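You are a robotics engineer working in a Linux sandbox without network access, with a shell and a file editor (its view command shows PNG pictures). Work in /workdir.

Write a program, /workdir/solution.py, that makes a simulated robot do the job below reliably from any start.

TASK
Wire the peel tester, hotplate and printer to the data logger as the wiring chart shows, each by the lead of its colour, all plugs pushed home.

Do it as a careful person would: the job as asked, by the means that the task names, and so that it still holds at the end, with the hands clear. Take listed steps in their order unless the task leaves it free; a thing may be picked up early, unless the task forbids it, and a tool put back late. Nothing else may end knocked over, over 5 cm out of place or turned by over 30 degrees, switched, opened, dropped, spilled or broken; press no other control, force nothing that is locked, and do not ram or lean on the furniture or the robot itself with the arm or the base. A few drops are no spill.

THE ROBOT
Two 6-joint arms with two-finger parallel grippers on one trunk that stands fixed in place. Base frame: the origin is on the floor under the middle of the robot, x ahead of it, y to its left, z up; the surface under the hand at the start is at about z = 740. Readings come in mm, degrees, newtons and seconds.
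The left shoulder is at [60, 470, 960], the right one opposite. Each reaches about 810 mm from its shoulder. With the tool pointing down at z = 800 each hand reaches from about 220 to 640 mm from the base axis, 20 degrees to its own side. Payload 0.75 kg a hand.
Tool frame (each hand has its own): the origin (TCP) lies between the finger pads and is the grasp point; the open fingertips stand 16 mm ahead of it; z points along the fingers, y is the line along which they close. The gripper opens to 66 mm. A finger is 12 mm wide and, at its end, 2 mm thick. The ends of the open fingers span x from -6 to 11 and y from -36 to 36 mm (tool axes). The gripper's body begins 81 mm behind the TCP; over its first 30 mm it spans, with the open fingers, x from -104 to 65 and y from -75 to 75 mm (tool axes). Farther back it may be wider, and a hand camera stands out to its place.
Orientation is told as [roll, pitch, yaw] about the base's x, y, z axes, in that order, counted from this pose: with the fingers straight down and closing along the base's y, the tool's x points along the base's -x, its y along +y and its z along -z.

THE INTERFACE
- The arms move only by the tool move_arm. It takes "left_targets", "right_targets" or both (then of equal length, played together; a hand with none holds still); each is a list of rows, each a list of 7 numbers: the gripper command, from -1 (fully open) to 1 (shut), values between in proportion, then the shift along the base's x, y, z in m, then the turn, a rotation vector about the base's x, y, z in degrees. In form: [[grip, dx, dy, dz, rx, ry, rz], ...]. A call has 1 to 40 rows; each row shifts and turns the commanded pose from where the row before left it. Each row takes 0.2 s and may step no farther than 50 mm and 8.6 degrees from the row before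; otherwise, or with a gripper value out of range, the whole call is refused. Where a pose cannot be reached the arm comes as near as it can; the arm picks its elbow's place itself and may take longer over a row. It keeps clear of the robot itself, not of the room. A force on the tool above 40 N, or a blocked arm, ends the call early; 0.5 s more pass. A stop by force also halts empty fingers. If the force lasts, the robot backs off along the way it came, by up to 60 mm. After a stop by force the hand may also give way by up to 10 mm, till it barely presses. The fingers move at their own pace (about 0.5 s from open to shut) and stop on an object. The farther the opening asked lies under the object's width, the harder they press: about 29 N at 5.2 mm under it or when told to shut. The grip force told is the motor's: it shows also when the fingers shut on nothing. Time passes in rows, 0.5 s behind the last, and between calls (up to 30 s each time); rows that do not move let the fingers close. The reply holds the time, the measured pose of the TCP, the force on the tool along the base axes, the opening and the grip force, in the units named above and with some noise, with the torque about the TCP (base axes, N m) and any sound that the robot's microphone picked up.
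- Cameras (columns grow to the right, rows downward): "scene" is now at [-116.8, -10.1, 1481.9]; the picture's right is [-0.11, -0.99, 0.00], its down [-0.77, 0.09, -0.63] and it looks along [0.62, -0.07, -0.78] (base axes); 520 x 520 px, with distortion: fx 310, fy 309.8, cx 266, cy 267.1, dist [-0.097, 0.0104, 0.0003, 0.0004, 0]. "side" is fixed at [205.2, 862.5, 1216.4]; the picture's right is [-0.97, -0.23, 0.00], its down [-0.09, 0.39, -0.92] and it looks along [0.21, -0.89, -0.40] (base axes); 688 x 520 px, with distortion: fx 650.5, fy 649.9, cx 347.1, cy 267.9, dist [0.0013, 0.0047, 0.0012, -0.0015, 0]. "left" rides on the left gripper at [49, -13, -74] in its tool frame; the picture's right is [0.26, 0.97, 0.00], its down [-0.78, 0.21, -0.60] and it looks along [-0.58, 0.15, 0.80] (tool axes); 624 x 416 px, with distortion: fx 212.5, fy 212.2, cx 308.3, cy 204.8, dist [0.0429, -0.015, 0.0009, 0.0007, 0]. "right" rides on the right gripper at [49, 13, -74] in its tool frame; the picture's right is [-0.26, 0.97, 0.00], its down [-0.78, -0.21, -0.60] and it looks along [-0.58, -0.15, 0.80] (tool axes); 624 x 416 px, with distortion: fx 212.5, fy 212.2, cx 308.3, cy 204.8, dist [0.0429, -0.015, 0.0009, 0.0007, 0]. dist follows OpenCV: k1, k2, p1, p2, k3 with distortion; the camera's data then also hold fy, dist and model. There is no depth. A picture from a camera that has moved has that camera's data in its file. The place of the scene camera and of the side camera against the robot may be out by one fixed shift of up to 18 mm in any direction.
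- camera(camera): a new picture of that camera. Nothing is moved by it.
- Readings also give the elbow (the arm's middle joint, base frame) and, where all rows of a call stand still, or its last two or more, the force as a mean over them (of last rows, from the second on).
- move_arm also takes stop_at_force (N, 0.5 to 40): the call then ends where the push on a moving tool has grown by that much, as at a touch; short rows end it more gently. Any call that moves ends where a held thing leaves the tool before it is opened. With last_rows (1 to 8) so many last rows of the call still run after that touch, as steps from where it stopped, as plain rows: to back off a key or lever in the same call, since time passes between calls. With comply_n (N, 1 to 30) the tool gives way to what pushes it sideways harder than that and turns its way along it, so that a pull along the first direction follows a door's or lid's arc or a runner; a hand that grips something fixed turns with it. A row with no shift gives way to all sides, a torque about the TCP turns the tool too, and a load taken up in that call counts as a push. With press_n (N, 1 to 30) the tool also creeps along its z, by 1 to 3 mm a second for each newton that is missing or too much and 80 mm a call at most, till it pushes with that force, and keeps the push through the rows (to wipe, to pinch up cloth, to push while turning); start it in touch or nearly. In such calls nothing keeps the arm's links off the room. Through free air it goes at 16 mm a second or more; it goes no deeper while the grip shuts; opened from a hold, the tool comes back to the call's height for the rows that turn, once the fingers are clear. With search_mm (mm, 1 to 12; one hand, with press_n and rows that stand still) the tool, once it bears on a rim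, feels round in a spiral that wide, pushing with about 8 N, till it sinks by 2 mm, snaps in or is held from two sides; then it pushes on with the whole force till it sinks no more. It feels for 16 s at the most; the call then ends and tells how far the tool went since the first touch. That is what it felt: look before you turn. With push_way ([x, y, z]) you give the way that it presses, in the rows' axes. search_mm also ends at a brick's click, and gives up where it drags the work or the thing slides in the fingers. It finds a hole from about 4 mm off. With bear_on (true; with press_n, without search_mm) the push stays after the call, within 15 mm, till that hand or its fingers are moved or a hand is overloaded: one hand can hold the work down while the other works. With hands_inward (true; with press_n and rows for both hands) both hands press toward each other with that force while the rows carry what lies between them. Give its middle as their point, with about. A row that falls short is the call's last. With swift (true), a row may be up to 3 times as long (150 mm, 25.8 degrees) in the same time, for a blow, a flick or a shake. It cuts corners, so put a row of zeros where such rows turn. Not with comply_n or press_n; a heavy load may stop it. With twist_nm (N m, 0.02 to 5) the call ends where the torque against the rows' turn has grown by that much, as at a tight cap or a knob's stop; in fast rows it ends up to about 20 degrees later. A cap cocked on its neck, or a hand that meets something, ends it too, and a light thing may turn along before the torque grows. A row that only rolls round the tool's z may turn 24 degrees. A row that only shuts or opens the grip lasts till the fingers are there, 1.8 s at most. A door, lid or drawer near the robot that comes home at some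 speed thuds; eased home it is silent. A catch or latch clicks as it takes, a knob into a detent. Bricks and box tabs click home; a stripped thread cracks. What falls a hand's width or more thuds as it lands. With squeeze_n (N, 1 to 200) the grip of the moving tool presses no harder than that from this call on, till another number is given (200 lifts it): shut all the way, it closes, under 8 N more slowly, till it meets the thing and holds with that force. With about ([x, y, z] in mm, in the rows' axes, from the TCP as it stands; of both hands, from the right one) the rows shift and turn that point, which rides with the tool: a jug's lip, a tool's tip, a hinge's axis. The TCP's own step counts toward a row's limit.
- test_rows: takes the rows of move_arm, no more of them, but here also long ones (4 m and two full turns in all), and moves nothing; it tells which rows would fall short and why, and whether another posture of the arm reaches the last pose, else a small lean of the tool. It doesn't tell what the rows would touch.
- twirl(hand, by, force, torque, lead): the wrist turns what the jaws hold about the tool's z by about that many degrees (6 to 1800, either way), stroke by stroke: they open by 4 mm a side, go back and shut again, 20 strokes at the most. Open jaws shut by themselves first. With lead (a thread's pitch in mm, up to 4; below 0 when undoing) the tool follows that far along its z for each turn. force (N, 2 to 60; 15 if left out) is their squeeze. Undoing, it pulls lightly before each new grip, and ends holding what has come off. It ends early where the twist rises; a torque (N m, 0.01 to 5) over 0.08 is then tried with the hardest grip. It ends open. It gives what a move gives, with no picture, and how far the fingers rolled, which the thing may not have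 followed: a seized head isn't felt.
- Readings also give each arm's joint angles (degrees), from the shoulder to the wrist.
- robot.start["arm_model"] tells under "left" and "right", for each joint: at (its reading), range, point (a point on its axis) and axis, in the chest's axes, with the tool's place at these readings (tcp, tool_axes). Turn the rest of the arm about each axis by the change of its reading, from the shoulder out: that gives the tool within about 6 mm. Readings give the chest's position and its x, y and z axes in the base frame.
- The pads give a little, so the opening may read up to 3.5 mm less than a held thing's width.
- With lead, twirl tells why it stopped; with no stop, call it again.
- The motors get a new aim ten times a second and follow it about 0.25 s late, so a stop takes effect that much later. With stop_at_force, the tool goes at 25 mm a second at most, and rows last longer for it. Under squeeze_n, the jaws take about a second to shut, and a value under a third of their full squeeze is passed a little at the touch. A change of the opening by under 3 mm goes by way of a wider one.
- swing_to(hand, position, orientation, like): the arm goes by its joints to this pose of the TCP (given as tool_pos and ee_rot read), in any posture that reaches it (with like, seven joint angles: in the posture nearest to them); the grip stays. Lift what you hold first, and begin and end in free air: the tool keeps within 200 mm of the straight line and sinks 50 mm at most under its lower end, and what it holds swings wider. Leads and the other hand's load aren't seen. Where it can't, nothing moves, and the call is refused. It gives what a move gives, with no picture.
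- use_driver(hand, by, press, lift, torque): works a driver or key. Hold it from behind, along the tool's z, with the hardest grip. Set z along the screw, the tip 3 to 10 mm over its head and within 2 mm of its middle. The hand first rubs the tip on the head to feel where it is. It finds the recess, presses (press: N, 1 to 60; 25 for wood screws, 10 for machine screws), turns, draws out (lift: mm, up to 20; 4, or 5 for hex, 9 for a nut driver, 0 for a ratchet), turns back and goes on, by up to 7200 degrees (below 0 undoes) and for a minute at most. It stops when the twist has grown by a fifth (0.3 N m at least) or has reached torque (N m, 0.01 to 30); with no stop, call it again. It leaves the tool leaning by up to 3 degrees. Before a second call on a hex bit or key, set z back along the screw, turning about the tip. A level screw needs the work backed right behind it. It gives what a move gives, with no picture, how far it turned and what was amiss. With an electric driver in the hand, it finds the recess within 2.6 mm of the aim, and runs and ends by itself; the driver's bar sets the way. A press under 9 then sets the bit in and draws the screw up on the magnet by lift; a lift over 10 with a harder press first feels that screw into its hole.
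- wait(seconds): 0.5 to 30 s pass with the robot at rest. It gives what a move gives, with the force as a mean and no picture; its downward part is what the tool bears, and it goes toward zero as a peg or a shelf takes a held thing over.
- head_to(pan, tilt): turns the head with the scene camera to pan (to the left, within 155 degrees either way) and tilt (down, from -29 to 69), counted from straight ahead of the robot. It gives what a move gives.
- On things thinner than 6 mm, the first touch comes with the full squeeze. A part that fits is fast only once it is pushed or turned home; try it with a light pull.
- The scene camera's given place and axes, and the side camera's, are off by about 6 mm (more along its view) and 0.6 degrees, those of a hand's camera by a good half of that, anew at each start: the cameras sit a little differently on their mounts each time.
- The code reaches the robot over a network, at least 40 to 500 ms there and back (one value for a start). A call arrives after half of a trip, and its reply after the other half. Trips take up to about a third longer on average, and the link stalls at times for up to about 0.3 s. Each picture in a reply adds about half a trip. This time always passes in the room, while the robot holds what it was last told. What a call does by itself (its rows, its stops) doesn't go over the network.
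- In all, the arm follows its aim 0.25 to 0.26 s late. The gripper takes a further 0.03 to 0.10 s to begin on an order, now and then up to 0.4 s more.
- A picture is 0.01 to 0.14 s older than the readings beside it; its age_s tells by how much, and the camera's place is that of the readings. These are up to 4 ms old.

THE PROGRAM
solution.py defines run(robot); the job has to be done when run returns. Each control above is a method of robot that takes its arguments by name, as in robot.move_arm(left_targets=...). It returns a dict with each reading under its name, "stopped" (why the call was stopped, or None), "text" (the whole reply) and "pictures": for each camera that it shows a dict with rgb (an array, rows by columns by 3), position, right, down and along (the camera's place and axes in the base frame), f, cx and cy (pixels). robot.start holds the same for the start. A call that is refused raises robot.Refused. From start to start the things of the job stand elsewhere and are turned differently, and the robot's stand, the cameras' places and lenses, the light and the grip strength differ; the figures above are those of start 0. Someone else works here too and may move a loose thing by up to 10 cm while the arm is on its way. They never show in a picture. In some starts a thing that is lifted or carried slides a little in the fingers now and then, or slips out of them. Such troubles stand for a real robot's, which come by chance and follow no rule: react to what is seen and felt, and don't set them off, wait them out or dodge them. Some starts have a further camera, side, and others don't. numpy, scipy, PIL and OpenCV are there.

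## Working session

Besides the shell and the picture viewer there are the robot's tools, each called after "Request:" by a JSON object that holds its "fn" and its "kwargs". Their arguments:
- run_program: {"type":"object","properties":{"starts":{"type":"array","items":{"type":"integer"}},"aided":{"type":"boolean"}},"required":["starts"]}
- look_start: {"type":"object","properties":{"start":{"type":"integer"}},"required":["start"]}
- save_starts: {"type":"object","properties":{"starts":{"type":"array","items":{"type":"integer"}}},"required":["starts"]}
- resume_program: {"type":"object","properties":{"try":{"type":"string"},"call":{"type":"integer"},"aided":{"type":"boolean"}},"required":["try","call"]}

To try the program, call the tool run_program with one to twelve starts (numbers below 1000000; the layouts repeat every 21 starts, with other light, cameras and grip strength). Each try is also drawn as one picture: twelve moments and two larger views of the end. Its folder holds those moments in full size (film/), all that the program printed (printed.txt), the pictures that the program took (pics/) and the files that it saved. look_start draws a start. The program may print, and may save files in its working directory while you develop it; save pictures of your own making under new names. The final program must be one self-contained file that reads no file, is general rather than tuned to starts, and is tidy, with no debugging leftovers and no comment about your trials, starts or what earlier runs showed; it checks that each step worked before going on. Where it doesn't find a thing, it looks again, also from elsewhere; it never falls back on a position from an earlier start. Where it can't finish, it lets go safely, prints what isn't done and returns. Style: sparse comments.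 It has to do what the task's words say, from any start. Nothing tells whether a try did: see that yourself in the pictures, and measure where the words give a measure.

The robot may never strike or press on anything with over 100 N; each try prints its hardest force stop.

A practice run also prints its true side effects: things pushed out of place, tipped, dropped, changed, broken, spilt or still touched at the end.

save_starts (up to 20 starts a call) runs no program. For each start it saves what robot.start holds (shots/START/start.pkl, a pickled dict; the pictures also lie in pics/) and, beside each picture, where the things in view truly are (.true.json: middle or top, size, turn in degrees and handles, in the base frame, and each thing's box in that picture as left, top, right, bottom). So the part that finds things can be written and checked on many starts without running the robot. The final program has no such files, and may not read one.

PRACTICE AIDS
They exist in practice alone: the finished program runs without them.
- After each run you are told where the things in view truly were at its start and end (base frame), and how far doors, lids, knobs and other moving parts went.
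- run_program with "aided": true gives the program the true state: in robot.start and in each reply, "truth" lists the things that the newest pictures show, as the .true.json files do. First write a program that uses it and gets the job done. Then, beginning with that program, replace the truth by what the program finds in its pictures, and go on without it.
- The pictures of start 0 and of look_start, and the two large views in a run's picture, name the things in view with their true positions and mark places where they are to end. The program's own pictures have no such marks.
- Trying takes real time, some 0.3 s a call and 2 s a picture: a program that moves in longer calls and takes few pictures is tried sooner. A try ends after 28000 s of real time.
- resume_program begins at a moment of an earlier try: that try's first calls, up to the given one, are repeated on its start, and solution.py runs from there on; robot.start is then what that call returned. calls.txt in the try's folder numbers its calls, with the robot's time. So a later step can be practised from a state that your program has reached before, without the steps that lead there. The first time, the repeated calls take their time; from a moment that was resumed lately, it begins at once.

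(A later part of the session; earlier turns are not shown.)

View /workdir/v/a.png

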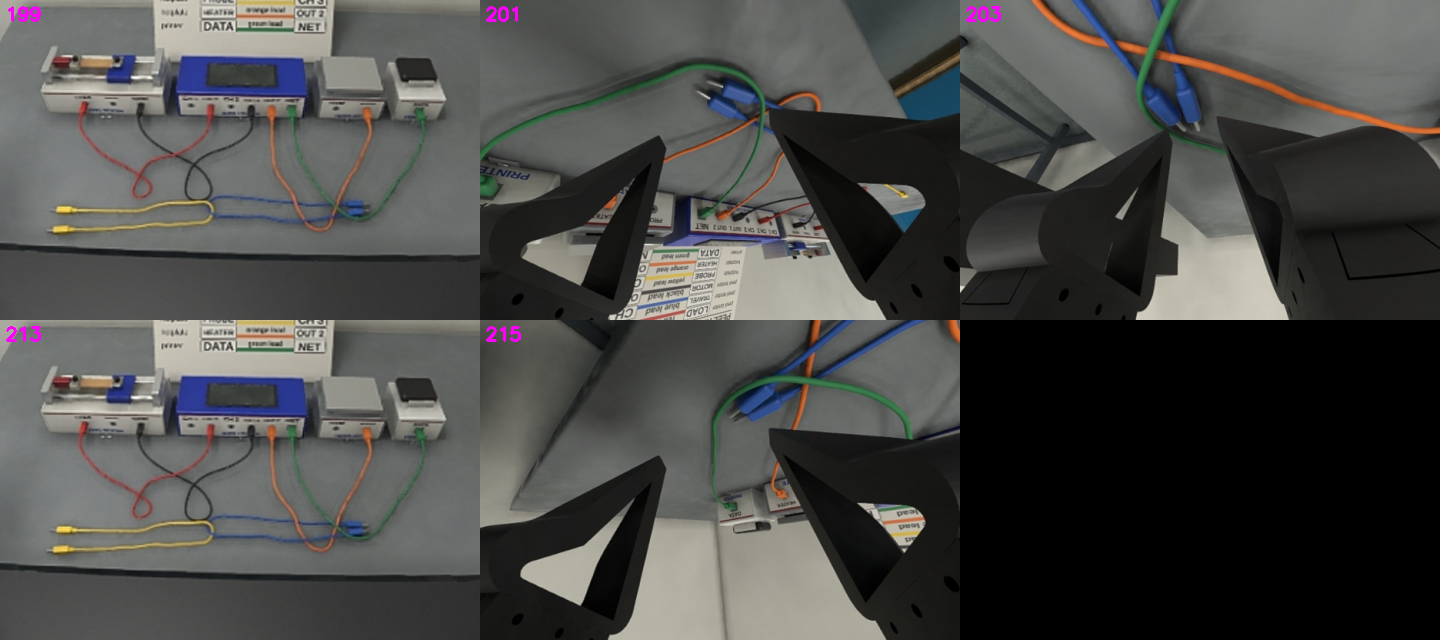

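```bash
cd /workdir; ls; wc -l src/*.py; cat build.py; cat e7.py; cat ed.py; cat lg
```

```text
base.py
bp.py
bp2.py
bp3.py
bp4.py
bp5.py
build.py
bx.py
cal1.py
calib0.pkl
calib21.pkl
cam.py
dev.py
devp.py
e1.py
e2.py
e3.py
e4.py
e5.py
e6.py
e7.py
ed.py
ex1.py
ex2.py
ex3.py
exl.py
fg1.py
fg2.py
fr1.py
fr2.py
fr3.py
fr4.py
init.pkl
kin.py
lg
lib0.py
panels0.pkl
panels1.pkl
pics
plugviews.pkl
runs
shots
socks.pkl
solution.py
src
src_v1
st1.py
start0
t1.py
t10.py
t2.py
t3.py
t4.py
t5.py
t6.py
t7.py
t8.py
t9.py
v
   56 src/dev_rec.py
  169 src/p1_geom.py
  191 src/p2_panel.py
  236 src/p3_arm.py
  241 src/p4_plug.py
  116 src/p5_rig.py
  489 src/p6_job.py
 1498 total
import sys,glob,re
parts=[open(f).read() for f in sorted(glob.glob('src/p*.py'))]
if sys.argv[1]=='final':
    txt=''.join(parts)
    txt=''.join(l for l in txt.splitlines(True) if not l.rstrip().endswith('#dbg'))
else:
    txt=''.join(parts)+open('src/dev_rec.py').read()+'\n'+open(sys.argv[1]).read()
    if len(sys.argv)>2: txt+="\nRESUME=(%r,%d)\n"%(sys.argv[2],int(sys.argv[3]))
    else: txt+="\nRESUME=None\n"
    txt+="def run(robot): harness(robot, main, RESUME)\n"
compile(txt,'solution.py','exec')
open('solution.py','w').write(txt)
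print(len(txt.splitlines()),'lines')
CHART = [('red', 'CH 2', 'LOAD'), ('black', 'OUT 1', 'MOTOR'), ('orange', 'OUT 2', 'HEATER'), ('green', 'NET', 'DATA'), ('yellow', 'CH 3', 'PROBE'), ('blue', 'CH 1', 'TRAVEL')]
def main(robot, job=None):
    if job is None:
        job = Job(robot)
        for a in job.arms.values(): job.park(a)
        for a in job.arms.values(): job.survey(a)
        for n, f in job.frames.items(): note(n, f.p, heading(f.R[:, 0]))
    job.wire_all([Lead(*c) for c in CHART])
    job.overview()
    print('missing', [l for l in SOCKETS if l not in job.plugged])
def sub(f,a,b,n=1):
    f='src/'+[x for x in __import__('os').listdir('src') if x.startswith(f)][0]
    s=open(f).read(); assert s.count(a)>=1,(f,a); open(f,'w').write(s.replace(a,b) if n==0 else s.replace(a,b,n))
def between(f,a,b,new):
    f='src/'+[x for x in __import__('os').listdir('src') if x.startswith(f)][0]
    s=open(f).read(); i=s.index(a); j=s.index(b,i+1) if b else len(s); open(f,'w').write(s[:i]+new+s[j:])
#!/bin/bash
# usage: lg run [grep -v pattern]
d=$(ls -d runs/$1* | tail -1); grep -v "sight\|survey\|discover${2:+\\|$2}" $d/log.txt | sed 's/array(//g; s/np.float64(//g; s/\])/]/g; s/  */ /g' | cut -c1-230
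```

```bash
cd /workdir; cat src/p1_geom.py src/p3_arm.py
```

```text
"""Wires the peel tester, hotplate and printer to the data logger. Units: mm and degrees."""
import copy
import functools
import itertools

import cv2
import numpy as np
from scipy.optimize import linear_sum_assignment
from scipy.spatial.transform import Rotation

HANDS = ('left', 'right')
SIDE = {'left': 1, 'right': -1}
TABLE = 740.
UP = np.array([0., 0., 1.])
TOOL_DOWN = np.diag([-1., 1., -1.])
norm = np.linalg.norm


# ---------------------------------------------------------------- geometry

def turn(vector):
    return cv2.Rodrigues(np.radians(np.asarray(vector, float)))[0]


def turn_of(R):
    return np.degrees(Rotation.from_matrix(R).as_rotvec())


def wrap(angle):
    return (angle + 180) % 360 - 180


def heading(v):
    return np.degrees(np.arctan2(v[1], v[0]))


def skew(v):
    return np.array([[0, -v[2], v[1]], [v[2], 0, -v[0]], [-v[1], v[0], 0]])


class Pose:
    def __init__(self, p=(0, 0, 0), R=None):
        self.p = np.array(p, float)
        self.R = np.eye(3) if R is None else R

    def __matmul__(self, other):
        if isinstance(other, Pose):
            return Pose(self.p + self.R @ other.p, self.R @ other.R)
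        return np.asarray(other, float) @ self.R.T + self.p

    def inv(self):
        return Pose(-self.R.T @ self.p, self.R.T)

    def shifted(self, d):
        return Pose(self.p + d, self.R)

    def nudged(self, x):
        """The pose after a shift and a turn, both in its own axes."""
        return self @ Pose(x[:3], turn(x[3:]))

    def nudge_to(self, other):
        d = self.inv() @ other
        return np.r_[d.p, turn_of(d.R)]

    def toward(self, other, t):
        return self.nudged(t * self.nudge_to(other))


def level(p, yaw):
    return Pose(p, turn([0, 0, yaw]))


def tool_pose(p, yaw=0., tilt=0., lean=0.):
    """Fingers down and ahead by tilt, the wrist to the left by lean; the hand's camera looks along yaw."""
    return Pose(p, turn([0, 0, yaw]) @ turn([-lean, 0, 0]) @ turn([0, -tilt, 0]) @ TOOL_DOWN)


class View:
    """A picture with its lens and place."""

    def __init__(self, pic, reach=260.):
        self.range = reach
        self.rgb = np.asarray(pic['rgb'])[..., :3].astype(np.float32)
        axes = np.array([pic['right'], pic['down'], pic['along']], float).T
        self.pose = Pose(pic['position'], Rotation.from_matrix(axes).as_matrix())
        self.f = np.array([pic['f'], pic.get('fy', pic['f'])], float)
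        self.centre = np.array([pic['cx'], pic['cy']], float)
        self.dist = np.array(pic.get('dist', np.zeros(5)), float)
        self.free = np.ones(self.rgb.shape[:2], np.float32)

    def pixels(self, c):
        z = np.maximum(c[..., 2], 1e-2)
        x, y = c[..., 0] / z, c[..., 1] / z
        r2 = np.minimum(x * x + y * y, 3.5)
        k1, k2, p1, p2, k3 = self.dist[:5]
        g = 1 + r2 * (k1 + r2 * (k2 + r2 * k3))
        bent = np.stack([x * g + 2 * p1 * x * y + p2 * (r2 + 2 * x * x),
                         y * g + 2 * p2 * x * y + p1 * (r2 + 2 * y * y)], -1)
        return np.where(c[..., 2:] > 1, np.clip(bent * self.f + self.centre, -3e3, 3e3), -3e3)

    def project(self, points):
        return self.pixels(self.pose.inv() @ points)

    def slopes(self, c):
        """Pixel change per mm, for points given in the camera's axes."""
        return np.stack([self.pixels(c + d) - self.pixels(c - d) for d in 0.5 * np.eye(3)], -1)

    def hide(self, points, rim=3):
        """Marks the hull of the points as not free."""
        uv = self.project(points)
        uv = uv[uv[:, 0] > -3e3]
        if len(uv) > 2:
            hull = cv2.convexHull(np.rint(uv).astype(np.int32))
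            cv2.fillConvexPoly(self.free, hull, 0)
            cv2.polylines(self.free, [hull], True, 0, 2 * rim + 1)

    def at(self, uv, image=None):
        uv = np.asarray(uv, np.float32)
        flat = uv.reshape(-1, uv.shape[-2], 2)
        image = self.rgb if image is None else image
        out = cv2.remap(image, flat[..., 0], flat[..., 1], cv2.INTER_LINEAR)
        return out.reshape(uv.shape[:-1] + image.shape[2:])


def motion_slopes(points):
    """Change of points per unit of a nudge of the frame that they are fixed in."""
    spin = np.radians(np.cross(np.eye(3), points[:, None])).transpose(0, 2, 1)
    return np.concatenate([np.broadcast_to(np.eye(3), spin.shape), spin], 2)


class Chain:
    """Kinematics of one arm."""

    def __init__(self, start, hand):
        model = start['arm_model'][hand]
        self.used = [i for i, a in enumerate(model['axis']) if norm(a) > 0.5]
        chest = Pose(start['chest position'], np.array(start['chest axes'], float).T)
        self.q0 = np.array(model['at'], float)[self.used]
        self.limits = np.array(model['range'], float)[self.used]
        self.points = chest @ np.array(model['point'])[self.used]
        axes = np.array(model['axis'])[self.used] @ chest.R.T
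        self.axes = axes / norm(axes, axis=1)[:, None]
        self.tool = chest @ Pose(model['tcp'], Rotation.from_matrix(np.array(model['tool_axes']).T).as_matrix())

    def forward(self, q):
        """The tool's pose and its slopes against the joints, in base axes."""
        R, t, axes, points = np.eye(3), np.zeros(3), [], []
        for a, p, d in zip(self.axes, self.points, q - self.q0):
            axes.append(R @ a)
            points.append(R @ p + t)
            Q = turn(a * d)
            t, R = t + R @ (p - Q @ p), R @ Q
        tool = Pose(t, R) @ self.tool
        axes = np.array(axes)
        return tool, np.vstack([np.radians(np.cross(axes, tool.p - np.array(points))).T, axes.T])

    def inverse(self, goal, q):
        """The joints near q that reach goal, and by how much they miss it."""
        q = np.array(q, float)
        for _ in range(25):
            tool, J = self.forward(q)
            miss = np.r_[goal.p - tool.p, 3 * np.degrees(cv2.Rodrigues(goal.R @ tool.R.T)[0].ravel())]
            if norm(miss) < 0.03:
                break
            J[3:] *= 3
            step = np.linalg.solve(J.T @ J + 2e-3 * np.eye(6), J.T @ miss)
            q += step * min(1, 20 / np.abs(step).max())
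        return q, norm(miss)


# ---------------------------------------------------------------- arms

# Friction lets each joint rest this far behind its command, in degrees.
PLAY = np.array([0.2, 0.75, 0.45, 0.16, 0.18, 0.16])
STIFFNESS = np.array([5., 5.2, 5.2, 1.5, 2.7, 1.5])  # N m per degree

# Convex parts of a finger in the tool's axes: x, y inside and outside of the shut finger, z.
FINGER = ([(8, 0.4, 2.8, 15.5), (-1, 0.4, 2.8, 15.5), (20, 5.7, 23, -37.5), (20, 6.8, 20, -59), (-24.7, 6.6, 20, -55.7)],
          [(23, 6.4, 25.3, -60), (28, 6.4, 25.3, -54), (28, 6.4, 25.3, -47), (23, 6.4, 25.3, -41), (16, 6.4, 25.3, -40)],
          [(21, 6.8, 25, -56), (20.4, 8, 25, -79), (-8.3, 7, 25, -65), (-24.7, 6.6, 20, -55.7)])

# Boxes, as spans in x, y and z: the gripper's body in the tool's axes, the instruments in their panels' axes.
GRIPPER = ((-32, 32, -75, 75, -111, -81), (30, 68, -35, 35, -111, -68), (-104, -32, -35, 35, -111, -85))
CASINGS = {'PEEL TESTER': ((0, 130, -125, 125, -35, 35), (10, 130, -123, 123, 35, 80)),
           LOGGER: ((0, 130, -133, 133, -35, 41), (125, 250, -200, 200, -35, 260)),
           'HOTPLATE': ((0, 130, -66, 66, -35, 35), (8, 130, -60, 60, 35, 56)),
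           'PRINTER': ((0, 130, -46, 46, -35, 35), (18, 130, -38, 38, 35, 64))}


@functools.lru_cache
def hand_points(opening):
    t = np.linspace(0, 1, 7)[:, None, None, None]
    parts = [finger_corners(part, side, opening) for part in FINGER for side in (1, -1)]
    parts += [np.array(list(itertools.product(b[:2], b[2:4], b[4:])), float) for b in GRIPPER]
    return np.unique(np.concatenate([(p[:, None] * t + p * (1 - t)).reshape(-1, 3) for p in parts]).round(), axis=0)


def finger_corners(part, side, opening):
    return np.array([[x, side * (y + opening / 2), z] for x, *ys, z in part for y in ys])


def clearance(points, obstacles):
    """Least distance from the points to the obstacles, each a frame and boxes in it, or to 2 mm under the table."""
    gap = points[:, 2].min() - TABLE + 2
    for frame, boxes in obstacles.values():
        local = frame.inv() @ points
        for box in np.array(boxes):
            gap = min(gap, np.maximum(box[::2] - local, local - box[1::2]).max(1).min())
    return gap


class Trouble(Exception):
    """A step did not work."""


class Arm:
    """One arm, moved by true poses: readings corrected by joint offsets, commands by the joints' play."""

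    def __init__(self, robot, hand, obstacles):
        self.robot, self.hand, self.side, self.obstacles = robot, hand, SIDE[hand], obstacles
        self.held = None
        self.chain = Chain(robot.start, hand)
        self.offsets, self.slack = np.zeros(6), np.zeros(6)
        self.asked_opening = 66.
        self.read(robot.start)
        self.given_mount = self.chain.forward(self.q)[0].inv() @ View(robot.start['pictures'][hand]).pose
        self.mount = self.given_mount

    def read(self, reply):
        angles = Rotation.from_euler('xyz', reply[self.hand + '_ee_rot'], degrees=True)
        tool = Pose(reply[self.hand + '_tool_pos'], angles.as_matrix() @ TOOL_DOWN)
        self.q = self.chain.inverse(tool, np.array(reply[self.hand + '_joint angles'])[self.chain.used])[0]
        self.force = np.array(reply.get(self.hand + '_mean force', reply[self.hand + '_contact_force']), float)
        self.opening = reply[self.hand + '_opening']
        self.stopped = reply['stopped']

    @property
    def pose(self):
        return self.at(self.q)

    def at(self, q):
        return self.chain.forward(q + self.offsets)[0]

    def solve(self, goal, *seeds):
        """Joint readings for goal, with the elbow up and the wrist neither straight nor flipped over."""
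        for seed in seeds:
            q, miss = self.chain.inverse(goal, seed + self.offsets)
            q -= self.offsets
            q[5] = wrap(q[5])
            inside = np.all((q > self.chain.limits[:, 0] + 3) & (q < self.chain.limits[:, 1] - 3))
            if miss < 0.5 and inside and q[2] > 25 and abs(q[3]) < 120 and abs(q[4]) > 6:
                return q

    def reach(self, goal, opening, margin=3.):
        """Joint readings for goal, if the arm can work there with the hand clear."""
        if clearance(goal @ hand_points(opening), self.obstacles) >= margin:
            q = self.solve(goal, self.chain.q0)
            if q is not None and q[2] > 32 and q[4] > 14:
                return q

    def plan(self, goals, step=30., margin=20.):
        """Joint readings along a clear way through the goals, or None."""
        path = [self.q]
        for goal in goals:
            first = path[-1]
            last = self.solve(goal, first, self.chain.q0, self.chain.q0 * [1, 1, 1, 1, -0.5, 1])
            if last is None:
                return None
            count = int(max(norm(goal.p - self.at(first).p) / step, np.abs(last - first).max() / 7.5)) + 1
            path += [first + t * (last - first) for t in np.arange(1, count + 1) / count]
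        hand = hand_points(round(self.opening if self.held else self.asked_opening))
        if self.held:
            hand = np.r_[hand, self.held.frame @ plug_parts(self.held.kind)[2]]
        places = [self.at(q) @ hand for q in path]
        gaps = np.array([clearance(place, self.obstacles) for place in places])
        run = np.r_[0, np.cumsum(norm(np.diff(places, axis=0), axis=2).mean(1))]
        needed = np.minimum(np.minimum(gaps[0] + 0.1 * run, max(gaps[-1], 3) + 0.1 * (run[-1] - run)) - 1.5, margin)
        return path if np.all(gaps >= needed) else None

    def send(self, commands, rest=1, **options):
        """Runs through these joint commands, of which the first is the present one."""
        grip = float(np.clip(1 - self.asked_opening / 33, -1, 1))
        poses = [self.chain.forward(q)[0] for q in commands]
        rows = []
        for a, b in zip(poses, poses[1:]):
            shift, spin = b.p - a.p, turn_of(b.R @ a.R.T)
            count = int(max(norm(shift) / 49, norm(spin) / 8.4)) + 1
            rows += [[grip] + (np.r_[shift / 1000, spin] / count).tolist()] * count
        rows += [[grip] + [0.] * 6] * rest
        for first in range(0, len(rows), 40):
            reply = self.robot.move_arm(**{self.hand + '_targets': rows[first:first + 40]}, **options)
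            self.read(reply)
            if self.stopped:
                break
        return reply

    def check(self):
        if self.stopped:
            self.slack = np.zeros(6)
            raise Trouble('the %s arm was stopped: %s' % (self.hand, self.stopped))

    def go(self, *goals, step=30., margin=0., **options):
        path = self.plan(goals, step, margin)
        if path is None:
            raise Trouble('the %s arm cannot go there' % self.hand)
        commands, run = [self.q + self.slack], np.zeros(6)
        for a, b in zip(path, path[1:]):
            run = np.where((b - a) * run >= 0, run, 0) + b - a
            self.slack = self.slack + (PLAY * np.sign(run) - self.slack) * np.clip(np.abs(run) / 0.1 - 0.3, 0, 1)
            commands.append(b + self.slack)
        self.send(commands, **options)
        self.check()

    def line_up(self, goal, way, back=8.):
        """Backs off and comes to goal along way with every joint sliding, which repeats exactly."""
        end = self.solve(goal, self.q)
        start = self.solve(goal.shifted(-back * way), self.q)
        if end is None or start is None:
            raise Trouble('the %s arm cannot go there' % self.hand)
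        sense = np.where(end >= start, 1, -1)
        start = end - sense * np.maximum(np.abs(end - start), 0.25)
        commands = [self.q + self.slack, start - sense * PLAY]
        self.slack = sense * PLAY
        self.send(commands + [start + t * (end - start) + self.slack for t in (0.1, 0.5, 0.8, 1)])
        self.check()
        return goal.p - self.pose.p

    def press(self, way, force, **options):
        """Pushes along way with that force. Tells whether a snap was heard."""
        reply = self.send([self.q], rest=10, press_n=force, push_way=way.tolist(), **options)
        self.slack = np.zeros(6)
        note('  press', force, options, reply.get('heard'), str(self.stopped)[22:70], self.force)  #dbg
        return 'snap' in str(reply.get('heard'))

    def open(self, opening, **options):
        self.asked_opening = opening
        self.send([self.q], rest=2, **options)

    def look(self):
        view = View(self.robot.camera(camera=self.hand)['pictures'][self.hand])
        view.q = self.chain.inverse(view.pose @ self.given_mount.inv(), self.q)[0]
        view.arm, view.opening = self, self.opening
        self.place(view)
        return view

    def place(self, view):
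        view.tool = self.at(view.q)
        view.pose = view.tool @ self.mount
        view.free[:] = 1
        t = np.linspace(0, 1, 9)[:, None, None, None]
        for side, part in itertools.product((1, -1), FINGER):
            corners = finger_corners(part, side, view.opening)
            view.hide(view.tool @ (corners[:, None] * t + corners * (1 - t)).reshape(-1, 3))


def carried(point, frame):
    """Turns a shift and a turn about point, in base axes, into a nudge of frame."""
    A = np.kron(np.eye(2), frame.R.T)
    A[:3, 3:] = -frame.R.T @ np.radians(skew(frame.p - point))
    return A


class Calibration:
    """Joint offsets, camera mounts and panel places that best explain all views of the panels."""

    def __init__(self, arms, frames):
        self.arms, self.frames, self.sightings = list(arms), frames, []

    def add(self, view, name, frame, information):
        self.frames.setdefault(name, level(frame.p, heading(frame.R[:, 0])))
        self.sightings.append((view.arm, view.q, name, view.pose.inv() @ frame, information))

    def solve(self, rounds=4):
        names = list(self.frames)
        size = 12 * len(self.arms) + 4 * len(names)
        stiffness = 1 / np.square(([1.5] * 3 + [3.] * 3 + [3.] * 3 + [0.4] * 3) * len(self.arms)
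                                  + [1e3, 1e3, 0.7, 1e2] * len(names))
        for _ in range(rounds):
            away = [np.r_[a.offsets, a.given_mount.nudge_to(a.mount)] for a in self.arms]
            away += [[0, 0, self.frames[n].p[2] - TABLE - SOCKET_HEIGHT, 0] for n in names]
            H, g = np.diag(stiffness), -stiffness * np.concatenate(away)
            self.misfits = []
            for arm, q, name, seen, information in self.sightings:
                tool, slopes = arm.chain.forward(q + arm.offsets)
                camera, frame = tool @ arm.mount, self.frames[name]
                miss = (camera @ seen).nudge_to(frame)
                by_camera = carried(camera.p, frame)
                J = np.zeros((6, size))
                i, k = 12 * self.arms.index(arm), 12 * len(self.arms) + 4 * names.index(name)
                J[:, i:i + 6] = -carried(tool.p, frame) @ slopes
                J[:, i + 6:i + 12] = -by_camera @ np.kron(np.eye(2), camera.R)
                J[:, k:k + 4] = carried(frame.p, frame)[:, [0, 1, 2, 5]]
                noise = by_camera @ np.diag(np.square([0.3] * 3 + [0.12] * 3)) @ by_camera.T
                W = information @ np.linalg.inv(np.eye(6) + noise @ information)
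                self.misfits.append(miss @ W @ miss)
                W = W / (1 + self.misfits[-1] / 15)
                H += J.T @ W @ J
                g -= J.T @ W @ miss
            step = np.linalg.solve(H, g)
            for i, arm in enumerate(self.arms):
                arm.offsets = arm.offsets + step[12 * i:12 * i + 6]
                arm.mount = arm.mount.nudged(step[12 * i + 6:12 * i + 12])
            for name, d in zip(names, step[12 * len(self.arms):].reshape(-1, 4)):
                self.frames[name] = level(self.frames[name].p + d[:3], heading(self.frames[name].R[:, 0]) + d[3])
        self.spread = np.sqrt(np.diag(np.linalg.inv(H)))
```

```bash
cd /workdir; cat src/p5_rig.py
```

```text
# ---------------------------------------------------------------- the rig

class Rig:
    def __init__(self, robot):
        self.robot = robot
        self.frames = {}
        self.obstacles = {'walls': (Pose(), [(-1e3, 1e3, 690, 1e3, 0, 2e3), (-1e3, 1e3, -1e3, -690, 0, 2e3)])}
        self.arms = {hand: Arm(robot, hand, self.obstacles) for hand in HANDS}
        self.panels = {name: Panel(name) for name in PANELS}
        self.calibration = Calibration(self.arms.values(), self.frames)

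    def park(self, arm):
        here, rest = arm.pose, tool_pose([320, 490 * arm.side, TABLE + 220])
        if norm(here.p - rest.p) > 40:
            self.travel(arm, rest, low=130, rest=0)

    def route(self, arm, goal, step=40., low=0.):
        """Poses on a way to goal: straight if that is clear, else higher up or farther back."""
        here = arm.pose
        for height, back in itertools.product((low, low + 45, 120, 170, 0), (0, 40, 90)):
            ends = [Pose([p.p[0] - back, p.p[1], max(p.p[2], TABLE + height)], p.R) for p in (here, goal)]
            goals = [p for p, q in zip(ends, (here, goal)) if norm(p.p - q.p) > 1] + [goal]
            if arm.plan(goals, step) is not None:
                return goals

    def travel(self, arm, goal, step=40., low=0., **options):
        goals = self.route(arm, goal, step, low)
        if goals is None:
            raise Trouble('the %s arm has no way there' % arm.hand)
        arm.go(*goals, step=step, **options)
        if norm(arm.pose.p - goal.p) > 25:
            raise Trouble('the %s arm did not get there' % arm.hand)

    @property
    def row(self):
        return self.frames[LOGGER]

    def socket(self, label):
        name, u, _ = SOCKETS[label]
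        return self.frames[name] @ Pose([0, -u, 0])

    def sight(self, view, reaches=(6, 2), spread=(6, 6, 6, 2, 2, 2)):
        """Feeds the known panels in this view to the calibration."""
        total = 0
        for name, frame in list(self.frames.items()):
            frame, information, count = track_panel(view, self.panels[name], frame, reaches, spread)
            if count >= 4:
                note('  sight', name, count, self.frames[name].nudge_to(frame))  #dbg
                self.calibration.add(view, name, frame, information)
                total += count
        if total:
            self.calibrate(view)
        return total

    def discover(self, view, name, guess, *search):
        panel = self.panels[name]
        score, frame = search_panel(view, panel, guess, *search)
        if score < 0.5:
            return False
        frame, information, count = track_panel(view, panel, frame, (8, 4, 2), [20, 20, 20, 6, 6, 6])
        note('  discover', name, score, count, len(panel.patches), frame.p, turn_of(frame.R))  #dbg
        if count < 0.7 * len(panel.patches):
            return False
        self.calibration.add(view, name, frame, information)
        self.calibrate(view)
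        return True

    def calibrate(self, view):
        self.calibration.solve()
        self.obstacles.update({name: (frame, CASINGS[name]) for name, frame in self.frames.items()})
        view.arm.place(view)

    def aim(self, arm, target, distance, yaw, tilt, lean=0.):
        """The tool's pose from which target shows beside the fingers, at that distance from the camera."""
        R = tool_pose(target, yaw, tilt, lean).R
        return Pose(target - R @ (arm.mount.p + distance * np.array([-0.2, -0.05 * arm.side, 0.98])), R)

    def visit(self, arm, pose, step=40.):
        if arm.plan([pose], margin=3) is None:
            return None
        self.travel(arm, pose, step, rest=2)
        return arm.look()

    def find_logger(self, arm):
        for x, y, yaw in ((370, 60, 0), (430, 60, 0), (370, 150, 0), (370, 0, -15), (310, 60, 0)):
            view = self.visit(arm, tool_pose([x, y * arm.side, TABLE + 150], yaw * arm.side, 60))
            if view is None:
                continue
            if LOGGER in self.frames:
                guess, depths, yaws = self.frames[LOGGER], (-15, 0, 15), (-5, 0, 5)
            else:
                guess, depths, yaws = level([x, 0, TABLE + SOCKET_HEIGHT], 0), np.arange(40, 250, 16), range(-15, 16, 6)
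            if self.discover(view, LOGGER, guess, 160, depths, (-5, 0, 5), yaws):
                return
        raise Trouble('the data logger was not found')

    def survey(self, arm):
        """Finds the instruments on this arm's side and calibrates the arm on them."""
        self.find_logger(arm)
        side = arm.side
        for along, distance, yaw, tilt, lean in ((20, 170, -10, 58, 0), (60, 170, 15, 45, 20), (60, 190, -30, 40, -10),
                                                 (190, 180, 0, 58, 0), (290, 180, 10, 58, 0), (380, 180, 20, 58, 0),
                                                 (300, 200, 35, 40, 0), (330, 200, -25, 45, 0)):
            row = self.frames[LOGGER]
            pose = self.aim(arm, row @ [0, along * side, 0], distance, heading(row.R[:, 0]) + yaw * side, tilt, lean * side)
            view = self.visit(arm, pose)
            note('survey', arm.hand, along, view is not None)  #dbg
            if view is None:
                continue
            self.sight(view, (10, 4, 2), (10, 10, 10, 4, 4, 4))
            for name in PANELS:
                if name not in self.frames and along > 150:
                    self.discover(view, name, self.frames[LOGGER] @ Pose([0, along * side, 0]), 110,
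                                  (-28, -14, 0, 14, 28), (0,), (-6, 0, 6))
        self.park(arm)
```

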